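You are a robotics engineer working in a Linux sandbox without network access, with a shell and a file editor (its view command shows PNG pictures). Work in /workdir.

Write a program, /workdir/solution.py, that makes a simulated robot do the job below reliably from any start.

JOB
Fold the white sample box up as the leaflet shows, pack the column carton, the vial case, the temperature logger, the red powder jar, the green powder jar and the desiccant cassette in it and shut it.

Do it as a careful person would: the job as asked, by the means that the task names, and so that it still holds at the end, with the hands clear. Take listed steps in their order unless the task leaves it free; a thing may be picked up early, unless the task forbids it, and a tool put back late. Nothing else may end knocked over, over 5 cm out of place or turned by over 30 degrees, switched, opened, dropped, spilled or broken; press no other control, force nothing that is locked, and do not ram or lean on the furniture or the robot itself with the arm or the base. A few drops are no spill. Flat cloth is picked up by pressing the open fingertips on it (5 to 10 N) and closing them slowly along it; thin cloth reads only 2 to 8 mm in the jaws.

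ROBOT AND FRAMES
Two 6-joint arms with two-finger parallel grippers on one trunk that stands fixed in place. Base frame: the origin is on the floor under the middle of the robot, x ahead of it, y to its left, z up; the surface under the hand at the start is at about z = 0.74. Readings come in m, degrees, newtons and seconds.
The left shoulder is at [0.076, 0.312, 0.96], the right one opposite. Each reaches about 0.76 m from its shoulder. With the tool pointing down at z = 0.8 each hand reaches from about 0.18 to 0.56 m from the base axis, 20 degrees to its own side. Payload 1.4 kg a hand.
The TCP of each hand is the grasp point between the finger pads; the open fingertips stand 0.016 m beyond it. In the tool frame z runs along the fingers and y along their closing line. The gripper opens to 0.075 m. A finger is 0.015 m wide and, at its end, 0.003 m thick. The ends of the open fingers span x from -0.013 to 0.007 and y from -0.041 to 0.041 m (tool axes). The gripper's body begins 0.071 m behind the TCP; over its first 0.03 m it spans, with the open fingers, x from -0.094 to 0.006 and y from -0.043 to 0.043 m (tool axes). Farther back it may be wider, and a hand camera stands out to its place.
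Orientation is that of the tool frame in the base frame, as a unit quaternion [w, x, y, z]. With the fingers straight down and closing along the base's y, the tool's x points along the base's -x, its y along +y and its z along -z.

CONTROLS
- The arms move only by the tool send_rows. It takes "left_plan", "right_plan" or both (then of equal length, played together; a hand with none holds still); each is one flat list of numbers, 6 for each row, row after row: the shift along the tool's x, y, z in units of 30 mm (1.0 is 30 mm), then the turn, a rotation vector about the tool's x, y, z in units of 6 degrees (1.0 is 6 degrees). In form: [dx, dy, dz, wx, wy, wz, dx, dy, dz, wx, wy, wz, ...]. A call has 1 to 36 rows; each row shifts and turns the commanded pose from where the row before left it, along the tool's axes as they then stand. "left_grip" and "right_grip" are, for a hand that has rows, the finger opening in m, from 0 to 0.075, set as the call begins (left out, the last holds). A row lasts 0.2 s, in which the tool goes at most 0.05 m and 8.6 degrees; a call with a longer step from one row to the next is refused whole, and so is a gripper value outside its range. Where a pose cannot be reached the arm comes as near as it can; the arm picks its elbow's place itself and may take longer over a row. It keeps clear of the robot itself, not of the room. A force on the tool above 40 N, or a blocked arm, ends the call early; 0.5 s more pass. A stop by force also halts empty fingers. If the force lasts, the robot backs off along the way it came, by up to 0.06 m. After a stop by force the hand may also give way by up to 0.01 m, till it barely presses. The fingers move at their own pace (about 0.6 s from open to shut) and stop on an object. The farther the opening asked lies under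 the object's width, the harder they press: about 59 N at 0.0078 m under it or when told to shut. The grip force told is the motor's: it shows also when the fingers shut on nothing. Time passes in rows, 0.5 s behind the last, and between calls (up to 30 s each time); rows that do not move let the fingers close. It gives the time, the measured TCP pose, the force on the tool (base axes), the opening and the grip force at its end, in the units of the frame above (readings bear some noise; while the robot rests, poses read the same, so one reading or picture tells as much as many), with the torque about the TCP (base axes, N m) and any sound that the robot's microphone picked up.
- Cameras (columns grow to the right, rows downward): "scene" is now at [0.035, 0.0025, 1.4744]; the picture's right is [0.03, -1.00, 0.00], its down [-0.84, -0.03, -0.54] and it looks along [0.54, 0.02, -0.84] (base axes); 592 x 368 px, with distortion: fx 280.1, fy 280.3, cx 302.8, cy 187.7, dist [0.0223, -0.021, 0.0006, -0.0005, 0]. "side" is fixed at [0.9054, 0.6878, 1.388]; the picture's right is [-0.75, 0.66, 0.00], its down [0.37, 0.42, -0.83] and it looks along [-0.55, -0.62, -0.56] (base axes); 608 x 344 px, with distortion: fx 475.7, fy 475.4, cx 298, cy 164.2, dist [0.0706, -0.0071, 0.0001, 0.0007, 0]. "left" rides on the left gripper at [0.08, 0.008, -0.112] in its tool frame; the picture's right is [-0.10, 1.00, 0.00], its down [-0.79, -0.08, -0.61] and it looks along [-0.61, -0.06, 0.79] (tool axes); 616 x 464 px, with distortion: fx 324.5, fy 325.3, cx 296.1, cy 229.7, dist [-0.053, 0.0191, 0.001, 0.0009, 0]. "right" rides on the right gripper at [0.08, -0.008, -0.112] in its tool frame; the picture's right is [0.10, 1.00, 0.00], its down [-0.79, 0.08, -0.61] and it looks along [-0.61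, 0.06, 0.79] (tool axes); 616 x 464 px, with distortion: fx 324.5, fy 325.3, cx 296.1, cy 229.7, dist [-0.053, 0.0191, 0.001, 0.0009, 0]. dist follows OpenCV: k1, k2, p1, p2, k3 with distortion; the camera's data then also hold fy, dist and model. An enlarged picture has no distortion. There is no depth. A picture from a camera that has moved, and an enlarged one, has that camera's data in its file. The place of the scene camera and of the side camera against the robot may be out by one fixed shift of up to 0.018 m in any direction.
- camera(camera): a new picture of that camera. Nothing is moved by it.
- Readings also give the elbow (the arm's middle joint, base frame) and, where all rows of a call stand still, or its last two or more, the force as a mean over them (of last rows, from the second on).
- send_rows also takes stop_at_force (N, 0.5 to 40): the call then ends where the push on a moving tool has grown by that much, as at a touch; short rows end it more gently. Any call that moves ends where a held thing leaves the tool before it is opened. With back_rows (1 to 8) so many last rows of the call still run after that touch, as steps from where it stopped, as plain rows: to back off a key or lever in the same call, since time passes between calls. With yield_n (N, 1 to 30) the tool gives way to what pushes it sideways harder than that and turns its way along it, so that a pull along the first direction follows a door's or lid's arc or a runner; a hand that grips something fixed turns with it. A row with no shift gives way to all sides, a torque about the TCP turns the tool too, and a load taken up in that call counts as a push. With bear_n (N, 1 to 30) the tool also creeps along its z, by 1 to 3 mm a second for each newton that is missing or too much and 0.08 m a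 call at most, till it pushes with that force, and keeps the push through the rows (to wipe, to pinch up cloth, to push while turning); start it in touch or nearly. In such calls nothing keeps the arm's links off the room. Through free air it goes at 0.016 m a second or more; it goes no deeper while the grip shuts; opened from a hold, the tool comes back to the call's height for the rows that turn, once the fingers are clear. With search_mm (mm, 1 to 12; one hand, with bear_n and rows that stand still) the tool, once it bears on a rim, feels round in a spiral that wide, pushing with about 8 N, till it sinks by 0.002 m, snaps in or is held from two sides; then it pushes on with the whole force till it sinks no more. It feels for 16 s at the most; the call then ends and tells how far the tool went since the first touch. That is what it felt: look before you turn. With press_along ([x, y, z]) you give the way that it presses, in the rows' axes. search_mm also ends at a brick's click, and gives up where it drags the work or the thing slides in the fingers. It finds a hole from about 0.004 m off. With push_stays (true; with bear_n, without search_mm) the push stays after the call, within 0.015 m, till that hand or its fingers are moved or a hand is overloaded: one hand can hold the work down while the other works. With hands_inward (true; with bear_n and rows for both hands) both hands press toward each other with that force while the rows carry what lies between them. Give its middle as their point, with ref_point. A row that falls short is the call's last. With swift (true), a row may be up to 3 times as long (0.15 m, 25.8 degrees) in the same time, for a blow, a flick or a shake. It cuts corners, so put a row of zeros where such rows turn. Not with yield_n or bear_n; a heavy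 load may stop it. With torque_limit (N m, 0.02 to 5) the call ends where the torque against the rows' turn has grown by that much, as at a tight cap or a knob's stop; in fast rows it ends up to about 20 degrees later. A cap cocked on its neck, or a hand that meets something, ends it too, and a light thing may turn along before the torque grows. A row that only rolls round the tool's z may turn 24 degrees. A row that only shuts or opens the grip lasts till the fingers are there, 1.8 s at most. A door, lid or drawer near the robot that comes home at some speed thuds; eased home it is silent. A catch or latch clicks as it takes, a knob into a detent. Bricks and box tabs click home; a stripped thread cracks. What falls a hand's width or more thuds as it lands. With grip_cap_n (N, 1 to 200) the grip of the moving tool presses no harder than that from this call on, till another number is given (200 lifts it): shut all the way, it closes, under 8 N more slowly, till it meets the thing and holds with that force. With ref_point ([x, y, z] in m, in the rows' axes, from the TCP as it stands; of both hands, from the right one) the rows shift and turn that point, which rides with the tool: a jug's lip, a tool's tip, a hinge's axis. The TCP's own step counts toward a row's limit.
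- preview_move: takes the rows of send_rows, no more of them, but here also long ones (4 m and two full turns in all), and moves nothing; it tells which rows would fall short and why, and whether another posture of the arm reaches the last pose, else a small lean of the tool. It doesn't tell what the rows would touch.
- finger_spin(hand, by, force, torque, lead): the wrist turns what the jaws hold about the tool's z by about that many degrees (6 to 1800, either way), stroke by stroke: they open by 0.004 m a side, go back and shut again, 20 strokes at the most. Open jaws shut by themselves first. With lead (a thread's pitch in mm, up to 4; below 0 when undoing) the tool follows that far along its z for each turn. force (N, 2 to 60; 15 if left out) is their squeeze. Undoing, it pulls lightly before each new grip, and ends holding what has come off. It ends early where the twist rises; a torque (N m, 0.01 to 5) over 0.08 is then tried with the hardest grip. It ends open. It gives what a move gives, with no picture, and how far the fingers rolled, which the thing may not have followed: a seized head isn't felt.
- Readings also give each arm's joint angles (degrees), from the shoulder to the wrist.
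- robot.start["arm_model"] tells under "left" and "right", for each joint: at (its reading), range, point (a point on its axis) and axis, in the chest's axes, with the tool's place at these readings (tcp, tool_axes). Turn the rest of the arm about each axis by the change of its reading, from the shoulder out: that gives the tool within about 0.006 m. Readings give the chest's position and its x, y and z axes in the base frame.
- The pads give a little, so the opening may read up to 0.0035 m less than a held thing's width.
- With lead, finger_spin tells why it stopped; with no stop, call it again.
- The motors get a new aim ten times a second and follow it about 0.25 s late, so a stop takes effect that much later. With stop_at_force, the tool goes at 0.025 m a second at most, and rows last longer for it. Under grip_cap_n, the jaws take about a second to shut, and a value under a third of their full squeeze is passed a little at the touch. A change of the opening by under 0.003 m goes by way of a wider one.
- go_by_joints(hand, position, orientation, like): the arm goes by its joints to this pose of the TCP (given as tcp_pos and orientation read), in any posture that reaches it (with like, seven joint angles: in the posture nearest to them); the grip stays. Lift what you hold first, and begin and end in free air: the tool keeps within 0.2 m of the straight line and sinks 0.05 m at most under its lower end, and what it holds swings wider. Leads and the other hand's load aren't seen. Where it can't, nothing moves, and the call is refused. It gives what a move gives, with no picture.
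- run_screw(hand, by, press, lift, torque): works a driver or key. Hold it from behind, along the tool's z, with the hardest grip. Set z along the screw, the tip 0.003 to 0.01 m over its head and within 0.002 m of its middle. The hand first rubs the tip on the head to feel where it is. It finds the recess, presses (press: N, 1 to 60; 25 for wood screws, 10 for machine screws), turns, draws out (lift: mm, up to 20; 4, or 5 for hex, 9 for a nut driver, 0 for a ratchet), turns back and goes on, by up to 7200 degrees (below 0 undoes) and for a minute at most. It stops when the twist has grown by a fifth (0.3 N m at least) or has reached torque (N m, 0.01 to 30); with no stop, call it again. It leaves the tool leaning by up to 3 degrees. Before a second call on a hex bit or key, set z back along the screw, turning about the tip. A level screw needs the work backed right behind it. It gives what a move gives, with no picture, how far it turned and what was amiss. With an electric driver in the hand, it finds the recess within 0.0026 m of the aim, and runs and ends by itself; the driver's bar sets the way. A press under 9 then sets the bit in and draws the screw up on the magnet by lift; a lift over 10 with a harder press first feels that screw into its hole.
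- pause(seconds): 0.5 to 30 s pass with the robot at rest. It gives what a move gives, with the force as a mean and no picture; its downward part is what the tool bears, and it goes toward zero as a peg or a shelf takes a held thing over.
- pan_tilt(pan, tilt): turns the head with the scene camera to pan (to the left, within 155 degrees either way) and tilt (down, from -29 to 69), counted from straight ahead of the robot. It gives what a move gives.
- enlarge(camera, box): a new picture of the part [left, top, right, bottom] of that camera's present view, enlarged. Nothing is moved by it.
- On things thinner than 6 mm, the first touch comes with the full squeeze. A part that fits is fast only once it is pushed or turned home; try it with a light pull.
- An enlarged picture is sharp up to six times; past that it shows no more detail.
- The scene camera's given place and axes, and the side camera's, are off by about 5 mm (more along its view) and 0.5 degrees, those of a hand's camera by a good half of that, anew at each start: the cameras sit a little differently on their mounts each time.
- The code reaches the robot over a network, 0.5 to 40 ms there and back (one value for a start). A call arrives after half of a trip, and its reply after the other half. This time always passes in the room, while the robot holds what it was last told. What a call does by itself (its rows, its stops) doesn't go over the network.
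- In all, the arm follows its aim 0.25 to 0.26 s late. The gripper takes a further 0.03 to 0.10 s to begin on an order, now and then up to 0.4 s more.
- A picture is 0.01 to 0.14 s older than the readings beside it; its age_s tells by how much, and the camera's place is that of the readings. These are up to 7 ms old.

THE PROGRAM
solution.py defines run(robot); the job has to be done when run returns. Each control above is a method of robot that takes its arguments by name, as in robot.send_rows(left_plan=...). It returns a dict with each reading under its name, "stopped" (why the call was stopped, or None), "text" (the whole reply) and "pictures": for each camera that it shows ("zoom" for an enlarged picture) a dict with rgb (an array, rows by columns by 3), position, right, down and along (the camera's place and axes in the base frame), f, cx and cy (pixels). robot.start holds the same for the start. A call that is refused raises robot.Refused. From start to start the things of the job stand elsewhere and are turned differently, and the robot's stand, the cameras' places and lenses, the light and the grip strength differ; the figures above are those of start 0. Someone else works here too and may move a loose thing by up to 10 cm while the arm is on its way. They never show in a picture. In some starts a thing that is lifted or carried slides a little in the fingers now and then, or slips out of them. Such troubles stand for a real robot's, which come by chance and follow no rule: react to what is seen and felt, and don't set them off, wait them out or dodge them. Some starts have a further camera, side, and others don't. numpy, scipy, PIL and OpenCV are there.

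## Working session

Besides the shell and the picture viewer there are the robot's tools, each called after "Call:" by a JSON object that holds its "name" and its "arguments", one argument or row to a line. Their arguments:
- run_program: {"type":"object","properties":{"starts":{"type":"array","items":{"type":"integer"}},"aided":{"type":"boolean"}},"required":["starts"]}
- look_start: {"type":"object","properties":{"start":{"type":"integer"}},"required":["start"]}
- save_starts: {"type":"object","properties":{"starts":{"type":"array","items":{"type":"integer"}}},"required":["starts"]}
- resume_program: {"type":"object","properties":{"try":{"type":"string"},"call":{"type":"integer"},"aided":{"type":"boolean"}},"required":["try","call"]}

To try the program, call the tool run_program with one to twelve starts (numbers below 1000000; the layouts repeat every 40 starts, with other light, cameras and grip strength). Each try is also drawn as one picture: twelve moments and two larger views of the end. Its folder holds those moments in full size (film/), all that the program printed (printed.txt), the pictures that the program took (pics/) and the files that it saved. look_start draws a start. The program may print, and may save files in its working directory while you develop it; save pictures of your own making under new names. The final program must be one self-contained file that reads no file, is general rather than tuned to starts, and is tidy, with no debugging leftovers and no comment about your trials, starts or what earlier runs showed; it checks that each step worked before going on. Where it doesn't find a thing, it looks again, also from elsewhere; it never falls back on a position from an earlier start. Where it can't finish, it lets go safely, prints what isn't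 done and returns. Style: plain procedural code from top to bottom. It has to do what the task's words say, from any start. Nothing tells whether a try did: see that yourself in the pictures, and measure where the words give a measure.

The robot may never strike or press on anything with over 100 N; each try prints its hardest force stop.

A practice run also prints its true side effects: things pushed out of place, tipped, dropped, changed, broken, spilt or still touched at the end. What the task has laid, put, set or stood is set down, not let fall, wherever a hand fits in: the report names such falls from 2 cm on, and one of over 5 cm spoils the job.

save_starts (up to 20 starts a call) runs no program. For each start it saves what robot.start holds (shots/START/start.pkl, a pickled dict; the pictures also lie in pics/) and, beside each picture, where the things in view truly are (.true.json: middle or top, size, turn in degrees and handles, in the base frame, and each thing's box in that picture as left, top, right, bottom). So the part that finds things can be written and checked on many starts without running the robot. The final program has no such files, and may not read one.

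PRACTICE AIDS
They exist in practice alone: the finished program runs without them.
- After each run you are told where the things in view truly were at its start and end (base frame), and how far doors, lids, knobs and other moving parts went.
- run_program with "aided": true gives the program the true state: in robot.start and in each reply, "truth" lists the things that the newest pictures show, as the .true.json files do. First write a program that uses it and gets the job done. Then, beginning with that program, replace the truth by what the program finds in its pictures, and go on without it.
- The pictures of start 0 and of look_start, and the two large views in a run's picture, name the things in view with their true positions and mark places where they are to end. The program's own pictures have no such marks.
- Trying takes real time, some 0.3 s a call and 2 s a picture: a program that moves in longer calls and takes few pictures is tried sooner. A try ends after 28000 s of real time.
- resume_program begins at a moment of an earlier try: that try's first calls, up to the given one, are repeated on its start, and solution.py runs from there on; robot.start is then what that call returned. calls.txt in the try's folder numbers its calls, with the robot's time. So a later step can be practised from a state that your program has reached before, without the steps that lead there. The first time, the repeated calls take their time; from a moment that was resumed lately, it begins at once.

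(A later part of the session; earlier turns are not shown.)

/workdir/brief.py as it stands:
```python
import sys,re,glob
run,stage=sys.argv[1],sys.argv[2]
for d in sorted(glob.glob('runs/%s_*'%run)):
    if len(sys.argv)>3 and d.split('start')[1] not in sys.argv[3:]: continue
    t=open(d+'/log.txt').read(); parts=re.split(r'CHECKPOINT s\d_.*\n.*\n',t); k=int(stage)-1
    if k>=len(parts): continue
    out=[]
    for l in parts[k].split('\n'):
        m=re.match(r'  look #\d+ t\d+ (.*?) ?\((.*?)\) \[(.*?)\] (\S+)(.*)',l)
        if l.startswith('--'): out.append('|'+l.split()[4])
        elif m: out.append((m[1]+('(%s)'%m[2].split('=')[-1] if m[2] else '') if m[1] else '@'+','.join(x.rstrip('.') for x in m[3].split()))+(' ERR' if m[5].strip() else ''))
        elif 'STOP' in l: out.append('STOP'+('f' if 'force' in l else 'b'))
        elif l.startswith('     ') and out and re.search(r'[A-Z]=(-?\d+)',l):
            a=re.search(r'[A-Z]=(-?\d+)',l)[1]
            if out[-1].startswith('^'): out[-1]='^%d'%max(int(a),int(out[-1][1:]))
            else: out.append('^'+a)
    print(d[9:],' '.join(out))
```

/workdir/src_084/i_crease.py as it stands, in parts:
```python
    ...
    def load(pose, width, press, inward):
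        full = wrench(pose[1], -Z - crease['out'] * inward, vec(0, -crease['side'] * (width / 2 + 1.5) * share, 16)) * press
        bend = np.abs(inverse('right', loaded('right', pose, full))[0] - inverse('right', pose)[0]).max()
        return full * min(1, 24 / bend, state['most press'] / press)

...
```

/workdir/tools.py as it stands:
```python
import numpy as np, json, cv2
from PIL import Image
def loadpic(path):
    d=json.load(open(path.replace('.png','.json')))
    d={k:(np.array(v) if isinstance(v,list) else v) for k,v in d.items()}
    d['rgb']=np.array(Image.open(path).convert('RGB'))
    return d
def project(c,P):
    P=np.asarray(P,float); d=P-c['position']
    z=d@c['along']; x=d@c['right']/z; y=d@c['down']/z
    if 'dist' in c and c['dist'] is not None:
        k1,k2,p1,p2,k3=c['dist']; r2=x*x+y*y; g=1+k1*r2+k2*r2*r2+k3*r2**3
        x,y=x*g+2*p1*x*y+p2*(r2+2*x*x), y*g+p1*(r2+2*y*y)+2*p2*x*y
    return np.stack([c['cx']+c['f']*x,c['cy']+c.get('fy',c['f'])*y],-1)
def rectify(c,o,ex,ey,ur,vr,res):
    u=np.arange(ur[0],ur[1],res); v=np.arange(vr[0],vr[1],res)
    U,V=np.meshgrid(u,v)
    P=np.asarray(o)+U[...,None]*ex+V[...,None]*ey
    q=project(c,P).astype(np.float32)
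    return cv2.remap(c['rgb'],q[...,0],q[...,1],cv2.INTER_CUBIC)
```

```bash
cd /workdir; cat off.py t14.py; ls runs/084_start18/looks/p* runs/084_start18/film runs/084_start18/pics | tail -30; cat > lk.py <<'E'
import sys,pickle,cv2,numpy as np
ims=[]
for a in sys.argv[1:]:
    r,s,n=a.split(':')
    d=pickle.load(open('runs/%s_start%s/looks/%s.pkl'%(r,s,n.zfill(4)),'rb'))
    im=d['view']['rgb'][...,::-1].copy(); cv2.putText(im,a,(5,15),0,0.5,(0,0,255),1); ims.append(cv2.resize(im,(760,472)))
while len(ims)%2: ims.append(ims[0]*0)
cv2.imwrite('v/a.png',np.vstack([np.hstack(ims[i:i+2]) for i in range(0,len(ims),2)]))
E
python3 lk.py 084:14:731 084:18:701
```

```text
import glob,pickle,os,json
for _f in sorted(glob.glob('/workdir/src/*.py')): exec(compile(open(_f).read(),_f,'exec'))
from tools import loadpic
from PIL import Image
np.set_printoptions(suppress=True,linewidth=200,precision=1)
class _R: pass
def begin_off(start):
    r=_R(); r.start=pickle.load(open(f'/workdir/shots/{start}/start.pkl','rb')); begin(r)
def load_ck(run,name):
    s,_=pickle.load(open(f'/workdir/runs/{run}/ck_{name}.pkl','rb')); state.update(s)
def view_off(path):
    pic=loadpic(path); kind=os.path.basename(path)[4:-4]
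    if kind in HANDS:
        read=compose(given_pose(pic),invert(state['mount'][kind]))
        v=make_view(pic,hand_camera_pose(kind,to_true(kind,read))); v.update(hand=kind,read=read)
    else:
        v=make_view(pic,nudged(given_pose(pic),state['scene_error'])); v['given']=given_pose(pic)
    return v
def dots(im,px,col,r=1):
    for q in np.clip(px,-999,9999): cv2.circle(im,(int(round(q[0])),int(round(q[1]))),r,col,-1)
def grid(ims,cols,path='/workdir/v/a.png',sc=1):
    h=max(i.shape[0] for i in ims); w=max(i.shape[1] for i in ims)
    W=np.zeros((h*((len(ims)+cols-1)//cols),w*cols,3),np.uint8)
    for k,i in enumerate(ims): W[(k//cols)*h:(k//cols)*h+i.shape[0],(k%cols)*w:(k%cols)*w+i.shape[1]]=i
    if sc!=1: W=cv2.resize(W,None,fx=sc,fy=sc,interpolation=cv2.INTER_AREA)
    Image.fromarray(W).save(path)
from off import *
import sys,time
begin_off(17)
for h in HANDS:
    p,R=park_pose(h); q=Rotation.from_matrix(R).as_quat(); state['reply'][h+'_tcp_pos']=p/1000; state['reply'][h+'_orientation']=np.roll(q,1); state['command'][h]=p,R
run=sys.argv[1]
tn=lambda n:n.replace('near','right').replace('far','left').replace('right wall','right side').replace('left wall','left side').replace(' wing',' lid wing')
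for st in sys.argv[2:]:
    out=[]; t=time.time(); go=False
    for f in sorted(glob.glob(f'runs/{run}_start{st}/looks/0*.pkl')):
        L=pickle.load(open(f,'rb')); names=L['names']
        go=go or (names and names[0] in ('inner wall',))
        if not go: continue
        state['angles']=dict(L['before']); state['place']=L['place']
        if L['before']['front wall']>85: state['angles'].update({**dict.fromkeys(SIDE_WALLS, 89), **{side + ' front ear': 90 for side in SIDES}})
        pl,A,sh=fit_box(L['view'],match_box(L['view'],L['place'],names,32,6),names)
        T={x['name'][17:]:x['now'] for x in L['truth'] if 'now' in x}
        b=[x for x in L['truth'] if x['name']=='white sample box'][0]; tp=vec(b['centre'][0]*1e3,b['centre'][1]*1e3,b['yaw']%360-180)
        out.append('%s %s old %s w%.0f,%.0f %.2f %s'%(f[-8:-4],' '.join(n[:7]+'=%.0f'%A[n]+('(%.0f)'%T[tn(n)] if tn(n) in T else '') for n in names),[round(L['angles'][n]) for n in names],A['near wall'],A['far wall'],sh,(pl-tp).round()))
    print(st,'\n   '.join(out),round(time.time()-t))
672_left.json
672_left.png
684_zoom.json
684_zoom.png
685_zoom.json
685_zoom.png
687_left.json
687_left.png
702_zoom.json
702_zoom.png
703_zoom.json
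703_zoom.png
705_left.json
705_left.png
721_zoom.json
721_zoom.png
722_zoom.json
722_zoom.png
724_left.json
724_left.png
739_zoom.json
739_zoom.png
740_zoom.json
740_zoom.png
756_zoom.json
756_zoom.png
757_zoom.json
757_zoom.png
763_zoom.json
763_zoom.png
```

View /workdir/v/a.png

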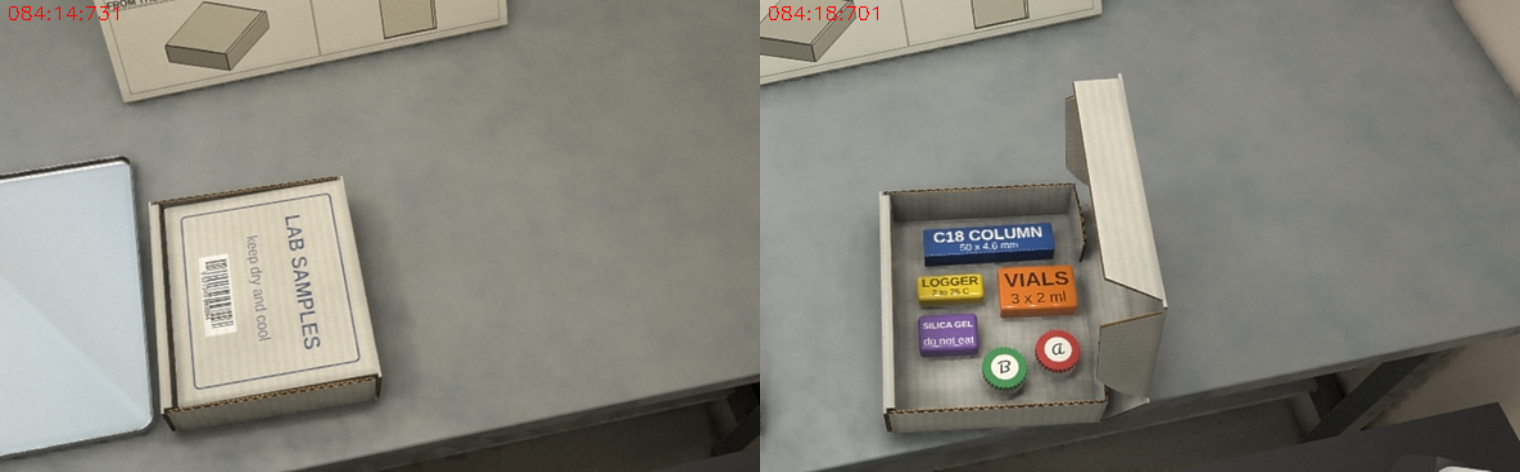

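```bash
cd /workdir; ls runs/084_start*/looks/p*; cat > pk.py <<'E'
import sys,cv2,numpy as np
ims=[]
for a in sys.argv[1:]:
    im=cv2.imread(a); im=cv2.resize(im,(760,int(760*im.shape[0]/im.shape[1]))); o=np.zeros((472,760,3),np.uint8); o[:min(472,im.shape[0])]=im[:472]; cv2.putText(o,a[5:],(5,15),0,0.5,(0,0,255),1); ims.append(o)
while len(ims)%2: ims.append(ims[0]*0)
cv2.imwrite('v/a.png',np.vstack([np.hstack(ims[i:i+2]) for i in range(0,len(ims),2)]))
E
python3 pk.py runs/084_start18/looks/p0694*; for s in 0 2 4 10 12 16 19; do echo "=== $s"; awk '/CHECKPOINT s7_/{f=1} f' runs/084_start$s/log.txt | grep -v "CHECKP\|real\|^   45\|^   58" | cut -c1-200; done
```

```text
runs/084_start15/looks/p0368_side.png
runs/084_start15/looks/p0369_scene.png
runs/084_start18/looks/p0695_side.png
runs/084_start18/looks/p0696_scene.png
runs/084_start7/looks/p0326_side.png
runs/084_start7/looks/p0327_scene.png
runs/084_start7/looks/p0352_side.png
runs/084_start7/looks/p0353_scene.png
runs/084_start7/looks/p0388_side.png
runs/084_start7/looks/p0389_scene.png
runs/084_start7/looks/p0415_side.png
runs/084_start7/looks/p0416_scene.png
=== 0
   70 B=90 L=70 LF=66 [ 0.  3. -0.] R [17. 90.] L [136.  98.]
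   tuck 1.0 -1.0 L=70 LF=67 [ 0.  3. -0.] R [17. 90.] L [92. 80.]
   tuck 3.0 -1.3 L=75 LF=87 [ 0.  3. -0.] R [16. 89.] L [80. 72.]
   tuck 5.0 -1.0 L=76 LF=100 [ 0.  2. -0.] R [15. 88.] L [71. 70.]
   down L=85 LF=91 [-0. -3. -0.] R [15. 69.] L [71. 58.]
  look #710 t1441 B=89 L=90 LF=91 (B=88 L=95) [ 385. -127.   -2.] 0.36 ERR [-0.8 -3.8 -0.4]
=== 2
   70 L=72 LF=66 [ 0. -2.  0.] R [17. 88.] L [134.  99.]
   tuck 1.0 -3.5 L=72 LF=66 [ 0. -2.  0.] R [17. 88.] L [89. 78.]
   tuck 3.0 -1.9 L=75 LF=78 [ 0. -3.  0.] R [16. 87.] L [79. 71.]
   tuck 5.0 -1.7 L=77 LF=95 [ 0. -3.  0.] R [14. 86.] L [70. 70.]
   down L=86 LF=91 [ 0. -5.  0.] R [15. 69.] L [71. 58.]
  look #600 t1209 B=92 L=90 LF=90 (B=88 L=94) [ 361. -126.   -1.] 0.37 
=== 4
   70 L=70 LF=66 [1. 2. 1.] R [20. 91.] L [136. 100.]
   tuck 1.0 -0.4 L=70 LF=67 [1. 2. 1.] R [19. 91.] L [90. 82.]
   tuck 3.0 -0.7 L=76 LF=83 [1. 2. 1.] R [18. 89.] L [80. 74.]
   tuck 5.0 -1.7 L=76 LF=100 [1. 2. 1.] R [17. 89.] L [70. 72.]
   down L=86 LF=91 [ 0. -4. -0.] R [18. 70.] L [70. 60.]
  look #726 t1487 B=94 L=88 LF=90 (B=88 L=94) [ 357. -128.    1.] 0.38 ERR [-0.8 -7.5  0.8]
=== 10
   70 B=90 L=70 LF=78 [ 0.  6. -1.] R [20. 91.] L [137.  99.]
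   tuck 1.0 0.2 L=70 LF=78 [ 0.  6. -1.] R [20. 91.] L [87. 77.]
   tuck 3.0 -0.6 L=71 LF=90 [ 0.  6. -1.] R [19. 91.] L [80. 74.]
   tuck 5.0 -2.7 L=72 LF=111 [ 0.  4. -1.] R [18. 90.] L [69. 72.]
   down L=86 LF=98 [-1.  0. -1.] R [18. 70.] L [71. 58.]
  look #652 t1293 B=88 L=90 LF=88 (B=87 L=91) [ 354. -152.   -1.] 0.38 ERR [-1.2 -4.5  0. ]
=== 12
   70 B=90 L=69 LF=66 [-0.  1.  1.] R [17. 91.] L [137.  98.]
   tuck 1.0 0.4 L=69 LF=68 [-0.  1.  1.] R [17. 91.] L [92. 81.]
   tuck 3.0 -0.4 L=75 LF=85 [-0.  1.  1.] R [15. 89.] L [81. 72.]
   tuck 5.0 -2.7 L=76 LF=103 [-0.  0.  1.] R [15. 89.] L [69. 71.]
   down L=85 LF=91 [-1. -6.  1.] R [15. 68.] L [71. 59.]
  look #617 t1247 B=92 L=88 LF=86 (B=88) [396. -81.  -1.] 0.33 
=== 16
   70 L=71 LF=64 [0. 0. 1.] R [17. 88.] L [135. 101.]
   tuck 1.0 0.2 L=72 LF=64 [0. 0. 1.] R [17. 88.] L [90. 83.]
   tuck 3.0 -1.1 L=75 LF=82 [ 0.  0. -0.] R [15. 87.] L [79. 75.]
   tuck 5.0 -1.8 L=77 LF=98 [ 0.  0. -0.] R [14. 86.] L [70. 72.]
   down L=86 LF=91 [-1. -4. -0.] R [15. 68.] L [71. 59.]
  look #663 t1304 B=90 L=91 LF=86 (B=87 L=94) [ 370. -130.   -1.] 0.27 ERR [ 0.5 -9.   0.2]
=== 19
   70 B=90 L=69 LF=68 [-1.  2. -0.] R [18. 91.] L [135. 100.]
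   tuck 1.0 -0.1 L=70 LF=69 [-1.  2. -0.] R [18. 91.] L [90. 82.]
   tuck 3.0 -1.9 L=73 LF=89 [-1.  2. -0.] R [17. 90.] L [78. 74.]
   tuck 5.0 -2.7 L=75 LF=103 [-1.  2. -0.] R [15. 90.] L [69. 72.]
   down L=86 LF=91 [-2. -4. -0.] R [15. 68.] L [70. 59.]
  look #650 t1322 B=94 L=86 LF=90 (B=88 L=94) [ 375. -105.   -0.] 0.40 ERR [ 2.  -8.   0.6][ WARN:0@0.008] global loadsave.cpp:275 findDecoder imread_('runs/084_start18/looks/p0694*'): can't open/read file: check file path/integrity
Traceback (most recent call last):
  File "/workdir/pk.py", line 4, in <module>
    im=cv2.imread(a); im=cv2.resize(im,(760,int(760*im.shape[0]/im.shape[1]))); o=np.zeros((472,760,3),np.uint8); o[:min(472,im.shape[0])]=im[:472]; cv2.putText(o,a[5:],(5,15),0,0.5,(0,0,255),1); ims.append(o)
                                                    ^^^^^^^^
AttributeError: 'NoneType' object has no attribute 'shape'
```

View /workdir/v/a.png

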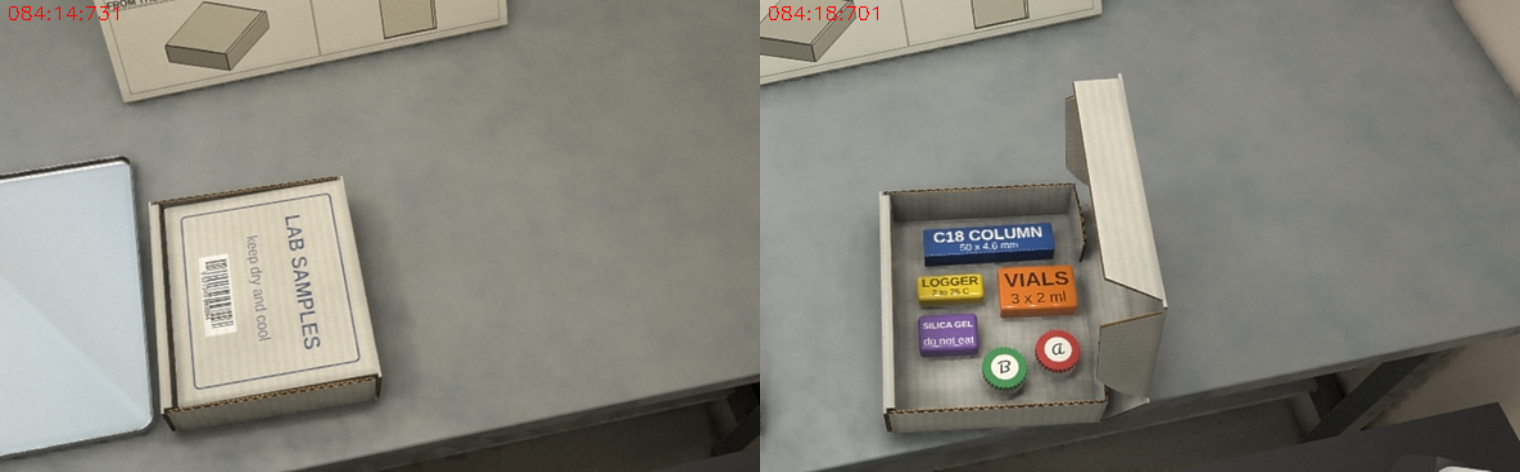

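```bash
cd /workdir; python3 pk.py runs/084_start18/looks/p069*; python3 brief.py 084 5 18 2 16
```

```text
start16 @389,-202,-0 |-1 ^45 nW=19(20) |-1 ^74 nW=38(40) |-1 ^129 nW=74(73) |-1 ^160 nW=94(94) |1 ^28 fW=20(21) |1 ^66 fW=40(41) |1 ^124 fW=72(72) |1 ^156 fW=93(92) |-1 ^26 LF=6(9) |-1 ^62 LF=21(31) |-1 ^120 LF=69(68)
start18 @367,-146,8 |1 ^43 nW=18(19) |1 ^64 nW=31(33) |1 ^120 nW=67(68) @390,-116,-8 |1 ^158 nW=93(92) |1 ^28 fW=16(18) |1 ^50 STOPf ^34 fW=26(34) |1 ^115 fW=68(66) |1 ^155 fW=91(91) |-1 ^48 LF=8(22) |-1 ^121 LF=67(65)
start2 @387,-201,0 |-1 ^47 nW=20(22) |-1 ^129 nW=74(74) |-1 ^161 nW=95(94) |1 ^30 fW=22 |1 ^126 fW=73(72) |1 ^156 fW=93(92) |-1 ^50 LF=16(23) |-1 ^120 LF=70(68)
```

View /workdir/v/a.png

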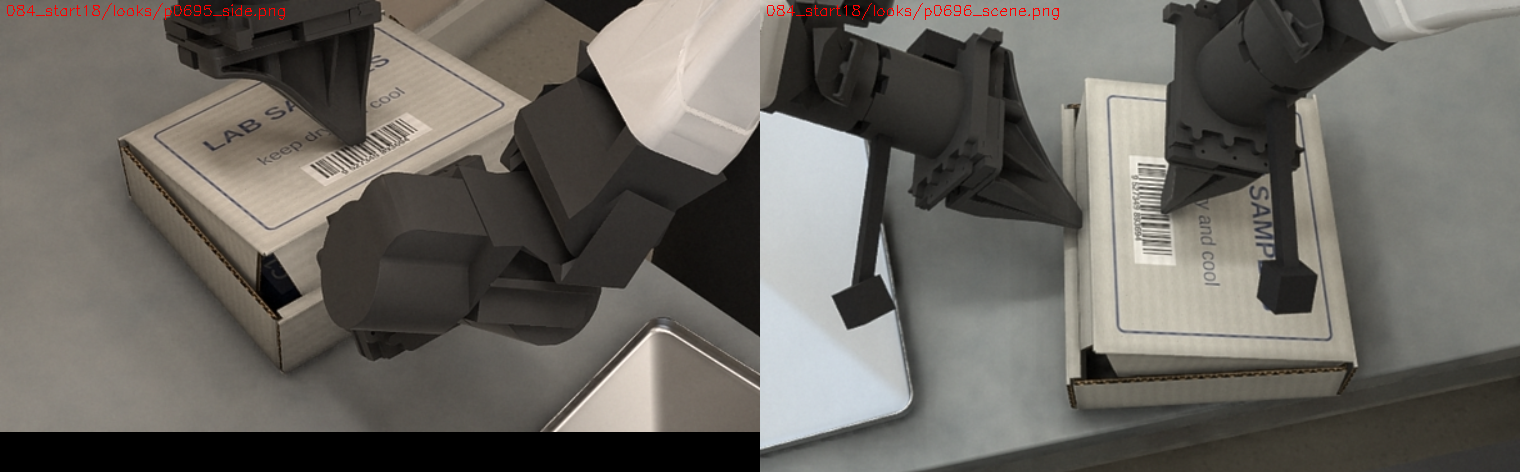

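```bash
cd /workdir; echo == 13; awk '/CHECKPOINT s5_/{f=1} f' runs/084_start13/log.txt | cut -c1-220 | head -70; echo == 15; awk '/CHECKPOINT s4_/{f=1} f' runs/084_start15/log.txt | grep -v "^     " | cut -c1-220 | head -70
```

```text
== 13
CHECKPOINT s5_637 t 1255.3
   real 2697 cpu 65
  make room -51 [ 320. -172.    8.]
  shifted wall
  look #648 t1277  () [ 320. -174.    8.] 0.34 
  look #668 t1338 B=45 L=-3 (B=41 L=4) [ 320. -175.    8.] 0.32 
CHECKPOINT s6_668 t 1338.3
   real 2876 cpu 72
  look #669 t1338  () [ 320. -175.    8.] 0.32 
  spot #670 desic  3.1 [11.1 -3.1 -2.6] SIDE
  spot #672 colum hand 2.6 [-2.1 -4.5  0.7] 
  grasp column carton [-89.  26.   0.   0.   6.] 59.0
  down [-0.5 -0.5  2.6] [ 0.7 -1.1 -2.7]
  look #687 t1371  () [ 320. -175.    8.] 0.31 
  spot #688 desic  3.0 [10.7 -3.2 -2.6] SIDE
  spot #690 vial  hand 2.2 [ 0.8  4.5 -1.6] 
  grasp vial case [-101.   26.    0.    0.    6.] 46.0
  down [-0.7 -1.2  5.9] [ 0.8 -1.3 -3.5]
  look #705 t1399  () [ 320. -175.    8.] 0.31 
  spot #706 desic  3.1 [11.1 -3.1 -2.6] SIDE
  spot #708 tempe hand 0.2 [ 0.  -1.7 -1. ] 
  grasp temperature logger [-17.  18.  -0.   0.   0.] 54.0
  down [0.4 1.4 1.7] [-0.1 -0.4 -2. ]
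  look #722 t1427  () [ 320. -175.    8.] 0.31 
  spot #723 desic  3.1 [11.1 -3.1 -2.6] SIDE
  spot #725 red p hand 0.7 [-1.1  0.5  0. ] 
  grasp red powder jar [-90.  26.   0.   0.   0.] 37.0
  down [ 0.6 -1.8  5.9] [ 0.4 -1.4 -3.8]
  look #739 t1455  () [ 320. -175.    8.] 0.31 
  spot #740 desic  3.1 [11.1 -3.1 -2.6] SIDE
  spot #742 green hand 0.6 [-1.4 -2.1  0. ] 
  grasp green powder jar [-90.  18.   0.   0.   0.] 51.0
  down [-0.2  0.2  4.2] [ 0.3 -1.1 -3.4]
  look #757 t1483  () [ 320. -176.    8.] 0.30 
  spot #758 desic  3.1 [11.1 -3.1 -2.6] SIDE
  spot #760 desic hand 3.5 None 
  look #762 t1491  () [ 320. -176.    8.] 0.31 
  spot #763 desic  3.2 [10.6 -2.3 -1.3] SIDE
  spot #765 desic hand 3.5 None 
  look #767 t1499  () [ 320. -176.    8.] 0.31 
  spot #768 desic  3.1 [11.1 -3.1 -2.6] SIDE
  spot #770 desic hand 3.5 None 
  look #772 t1507  () [ 320. -176.    8.] 0.31 
  spot #773 desic  3.2 [10.7 -2.3 -1.3] SIDE
  spot #775 desic hand 3.5 None 
  look #777 t1515  () [ 320. -176.    8.] 0.31 
  spot #778 desic  3.2 [10.6 -2.3 -1.3] SIDE
  spot #780 desic hand 3.5 None 
  look #782 t1522  () [ 320. -176.    8.] 0.31 
  spot #783 desic  3.2 [10.7 -2.3 -1.3] SIDE
TROUBLE the desiccant cassette could not be packed nS~89 fS~89 nFE~90 fFE~90 nBE=85 fBE~85 F~90 T~84 I~97 B=41 L=4 nW=94 fW=96 LF=67 box [ 321. -175.    8.] 
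CHECKPOINT trouble783 t 1522.5
  look #784 t1522  () [ 320. -176.    8.] 0.31 
CHECKPOINT s7_784 t 1522.5
   real 3215 cpu 83
   45 L=45 LF=67 [-0.  4.  0.] R [  3. 141.] L [91. 42.]
   58 L=58 LF=67 [-0.  2.  0.] R [ 12. 112.] L [91. 42.]
   70 B=90 L=71 LF=67 [-0.  2.  0.] R [16. 88.] L [135. 101.]
   tuck 1.0 0.8 L=71 LF=67 [-0.  2.  0.] R [16. 88.] L [92. 81.]
   tuck 3.0 0.5 L=75 LF=80 [-0.  2.  0.] R [14. 87.] L [81. 74.]
   tuck 5.0 -0.1 L=77 LF=96 [0. 2. 0.] R [13. 86.] L [72. 72.]
   down L=86 LF=91 [ 0. -2.  0.] R [15. 67.] L [73. 59.]
  look #805 t1574 B=85 L=94 LF=90 (B=88 L=94) [ 322. -184.    7.] 0.31 ERR [ 0.5 -7.  -0.5]
CHECKPOINT s8_805 t 1574.2
   real 3324 cpu 87
== 15
CHECKPOINT s4_425 t 862.8
   real 1786 cpu 45
  make room -75 [ 356. -200.   24.]
  shifted wall
  look #434 t888  () [ 350. -200.   24.] 0.36 
-- near wing side -1 a0 room 10 P25
  look #447 t912 nW=16 (nW=11) [ 350. -201.   23.] 0.36 
-- near wing side -1 a16 room 15 P25
  look #459 t934 nW=32 (nW=32) [ 350. -202.   23.] 0.38 
-- near wing side -1 a32 room 15 P25
  look #472 t958 nW=72 (nW=72) [ 349. -203.   23.] 0.37 
-- near wing side -1 a72 room 7 P25
  look #484 t983 nW=94 (nW=94) [ 348. -203.   23.] 0.37 
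-- far wing side 1 a0 room 10 P25
  look #497 t1009 fW=10 () [ 350. -203.   23.] 0.37 
-- far wing side 1 a10 room 10 P25
  look #510 t1033 fW=31 (fW=31) [ 343. -203.   22.] 0.37 
-- far wing side 1 a31 room 13 P25
  look #522 t1057 fW=68 (fW=68) [ 344. -203.   22.] 0.37 
-- far wing side 1 a68 room 12 P25
  look #534 t1081 fW=92 (fW=92) [ 344. -203.   22.] 0.38 
-- lid flap side -1 a0 room 20 P25
  look #547 t1106 LF=16 (LF=22) [ 342. -198.   22.] 0.39 
-- lid flap side -1 a16 room 20 P25
  look #560 t1130 LF=72 (LF=66) [ 342. -198.   22.] 0.37 
CHECKPOINT s5_560 t 1129.9
   real 2316 cpu 56
  #562 STOP row 18 (left hand): the arm was blocked (hand on something  of 18
  look #566 t1148 B=0 L=0 (B=0 L=-0) [ 343. -199.   22.] 0.34 
  #568 STOP row 18 (left hand): the arm was blocked (hand on something  of 18
  look #572 t1168 B=0 L=0 (B=0 L=-0) [ 343. -200.   22.] 0.34 
  #574 STOP row 18 (left hand): the arm was blocked (hand on something  of 18
  look #578 t1188 B=0 L=0 (B=0 L=-0) [ 344. -200.   22.] 0.34 
TROUBLE the lid would not stay up nS=90 fS~90 nFE~90 fFE~90 nBE=85 fBE~85 F~90 T~95 I~86 nW=94 fW=92 LF=66 box [ 342. -201.   22.] 
CHECKPOINT trouble578 t 1187.5
  look #579 t1188  () [ 343. -200.   22.] 0.37 
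CHECKPOINT s6_579 t 1187.5
   real 2423 cpu 70
  look #580 t1188  () [ 343. -200.   22.] 0.37 
  spot #581 colum  0.6 [ 5.3 -0.   0.5] 
  spot #581 desic  3.4 [ 2.7 -1.7  6.2] SIDE
  spot #583 colum hand 1.1 [ 1.3  3.2 -0.3] 
  grasp column carton [-87.  26.  12.  17.   6.] 26.0
  down [-1.4  0.9  5.2] [ 0.9 -2.1 -5. ]
  look #598 t1220  () [ 344. -201.   22.] 0.36 
  spot #599 desic  3.1 [ 2.4 -2.   6.4] SIDE
  spot #601 vial  hand 2.2 [ 1.6  5.1 -1.3] 
  grasp vial case [-97.  26.   0.   5.   6.] 32.0
  look #613 t1246  () [ 344. -201.   22.] 0.36 
  spot #614 desic  3.1 [ 2.4 -2.   6.4] SIDE
  spot #616 vial  hand 0.3 [-0.8 -2.5 -0.3] 
  grasp vial case [-68.  26.   0.   0.   0.] -5.0
  look #620 t1260  () [ 344. -201.   22.] 0.35 
  spot #623 tempe hand 0.3 [ 0.9  0.9 -0.3] 
  grasp temperature logger [-11.  26.  -0.   0.   0.] 46.0
  down [ 5.2 -8.8 19.3] [ 0.6 -2.4 -9.3]
  look #635 t1285  () [ 344. -201.   22.] 0.36 
  spot #636 tempe  0.9 [ 6.3 -2.3  8.9] 
  spot #638 red p hand 0.6 [-0.2  1.5  0. ] 
  grasp red powder jar [-90.  26.  24.   0.  18.] 50.0
  look #645 t1303  () [ 344. -201.   22.] 0.36 
  spot #646 tempe  0.9 [ 6.3 -2.3  8.9] 
  spot #648 red p hand 0.6 [0.2 2.4 0. ] 
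  grasp red powder jar [-90.  26.  24.   0.  18.] 49.0
  look #653 t1317  () [ 344. -201.   22.] 0.36 
  spot #654 tempe  1.0 [ 6.3 -2.2  8.9] 
  spot #656 red p hand 0.6 [0.3 2.9 0. ] 
  grasp red powder jar [-90.  26.  24.   0.  18.] 48.0
  look #663 t1334  () [ 344. -201.   22.] 0.36 
  spot #664 tempe  1.0 [ 6.3 -2.2  8.9] 
```

```bash
cd /workdir; python3 lk.py 084:13:t0758des 084:13:t0760des 084:15:t0614des 084:15:t0616via 084:15:t0646tem 084:15:t0648red; awk '/CHECKPOINT s4_/{f=1} f' runs/084_start15/log.txt | grep -v "^     " | cut -c1-220 | tail -n +71 | head -50
```

```text
  spot #664 desic  3.4 [ 2.2 -2.7  1.9] SIDE
  #665 TEXT ['left hand out of reach, approached as far as the arm can: row 12 (row 12: joint 4 at its end (1 is at the shoulder); short by 0.036 m and 6.0 degrees)']
  look #668 t1342  () [ 344. -201.   22.] 0.36 
  spot #669 tempe  0.9 [ 6.3 -2.3  8.9] 
  spot #669 desic  3.4 [ 2.2 -2.7  1.9] SIDE
  #670 TEXT ['left hand out of reach, approached as far as the arm can: row 12 (row 12: joint 4 at its end (1 is at the shoulder); short by 0.025 m and 4.0 degrees)']
  look #673 t1349  () [ 344. -201.   22.] 0.36 
  spot #674 tempe  1.0 [ 6.3 -2.2  8.9] 
  spot #674 desic  3.4 [ 2.2 -2.7  1.9] SIDE
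TROUBLE the red powder jar could not be packed nS=90 fS~90 nFE~90 fFE~90 nBE=85 fBE~85 F~90 T~95 I~86 nW=94 fW=92 LF=66 box [ 343. -201.   22.] 
CHECKPOINT trouble674 t 1349.3
  look #675 t1349  () [ 344. -201.   22.] 0.36 
CHECKPOINT s7_675 t 1349.3
   real 2701 cpu 79
  make room -19 [ 368. -172.    8.]
  shifted wall
  look #685 t1369  () [ 362. -174.    8.] 0.37 
  make room -24 [ 356. -172.    0.]
  shifted wall
  look #694 t1391  () [ 353. -175.    0.] 0.37 
   45  [2. 3. 1.] R [  6. 141.] L [93. 43.]
   58  [2. 3. 1.] R [ 13. 111.] L [93. 43.]
   70  [2. 3. 1.] R [15. 86.] L [135. 100.]
   tuck 1.0 -0.1  [2. 3. 1.] R [15. 85.] L [90. 80.]
   tuck 3.0 -3.9  [2. 3. 1.] R [15. 85.] L [75. 77.]
   tuck 5.0 -11.9  [2. 3. 1.] R [15. 85.] L [59. 83.]
   down  [2. 3. 1.] R [15. 61.] L [58. 74.]
  look #715 t1446 B=-1 L=4 LF=62 (B=0 L=-0 LF=21) [ 356. -172.    1.] 0.31 
   45  [-0. -0.  0.] R [  5. 141.] L [90. 43.]
   58  [-0. -0.  0.] R [ 13. 110.] L [90. 43.]
   70  [-0. -0.  0.] R [14. 85.] L [134.  99.]
   tuck 1.0 -0.5  [-0. -0.  0.] R [14. 85.] L [94. 84.]
   tuck 3.0 -4.0  [-0. -0.  0.] R [14. 85.] L [75. 76.]
   tuck 5.0 -12.2  [-0. -0.  0.] R [14. 85.] L [58. 83.]
   down  [-0. -0.  0.] R [15. 61.] L [59. 72.]
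  look #736 t1503 B=0 L=1 LF=58 (B=0 L=-0 LF=21) [ 356. -172.    1.] 0.33 
   45  [-0.  2.  0.] R [  5. 140.] L [91. 43.]
   58  [-0.  2.  0.] R [ 12. 109.] L [91. 43.]
   70  [-0.  2.  0.] R [15. 84.] L [135. 100.]
   tuck 1.0 -0.9  [-0.  2.  0.] R [15. 84.] L [94. 86.]
   tuck 3.0 -4.0  [-0.  2.  0.] R [15. 84.] L [75. 77.]
   tuck 5.0 -12.7  [-0.  2.  0.] R [15. 84.] L [58. 83.]
   down  [-0.  2.  0.] R [15. 62.] L [58. 73.]
  look #757 t1561 B=5 L=-6 LF=56 (B=0 L=-0 LF=20) [ 357. -170.    1.] 0.32 
   45  [-1.  1.  0.] R [  5. 141.] L [91. 43.]
   58  [-1.  1.  0.] R [ 13. 110.] L [91. 43.]
   70  [-1.  1.  0.] R [16. 85.] L [135. 100.]
   tuck 1.0 -1.3  [-1.  1.  0.] R [16. 85.] L [96. 86.]
   tuck 3.0 -3.5  [-1.  1.  0.] R [16. 85.] L [76. 76.]
   tuck 5.0 -12.1  [-1.  1.  0.] R [16. 85.] L [59. 83.]
```

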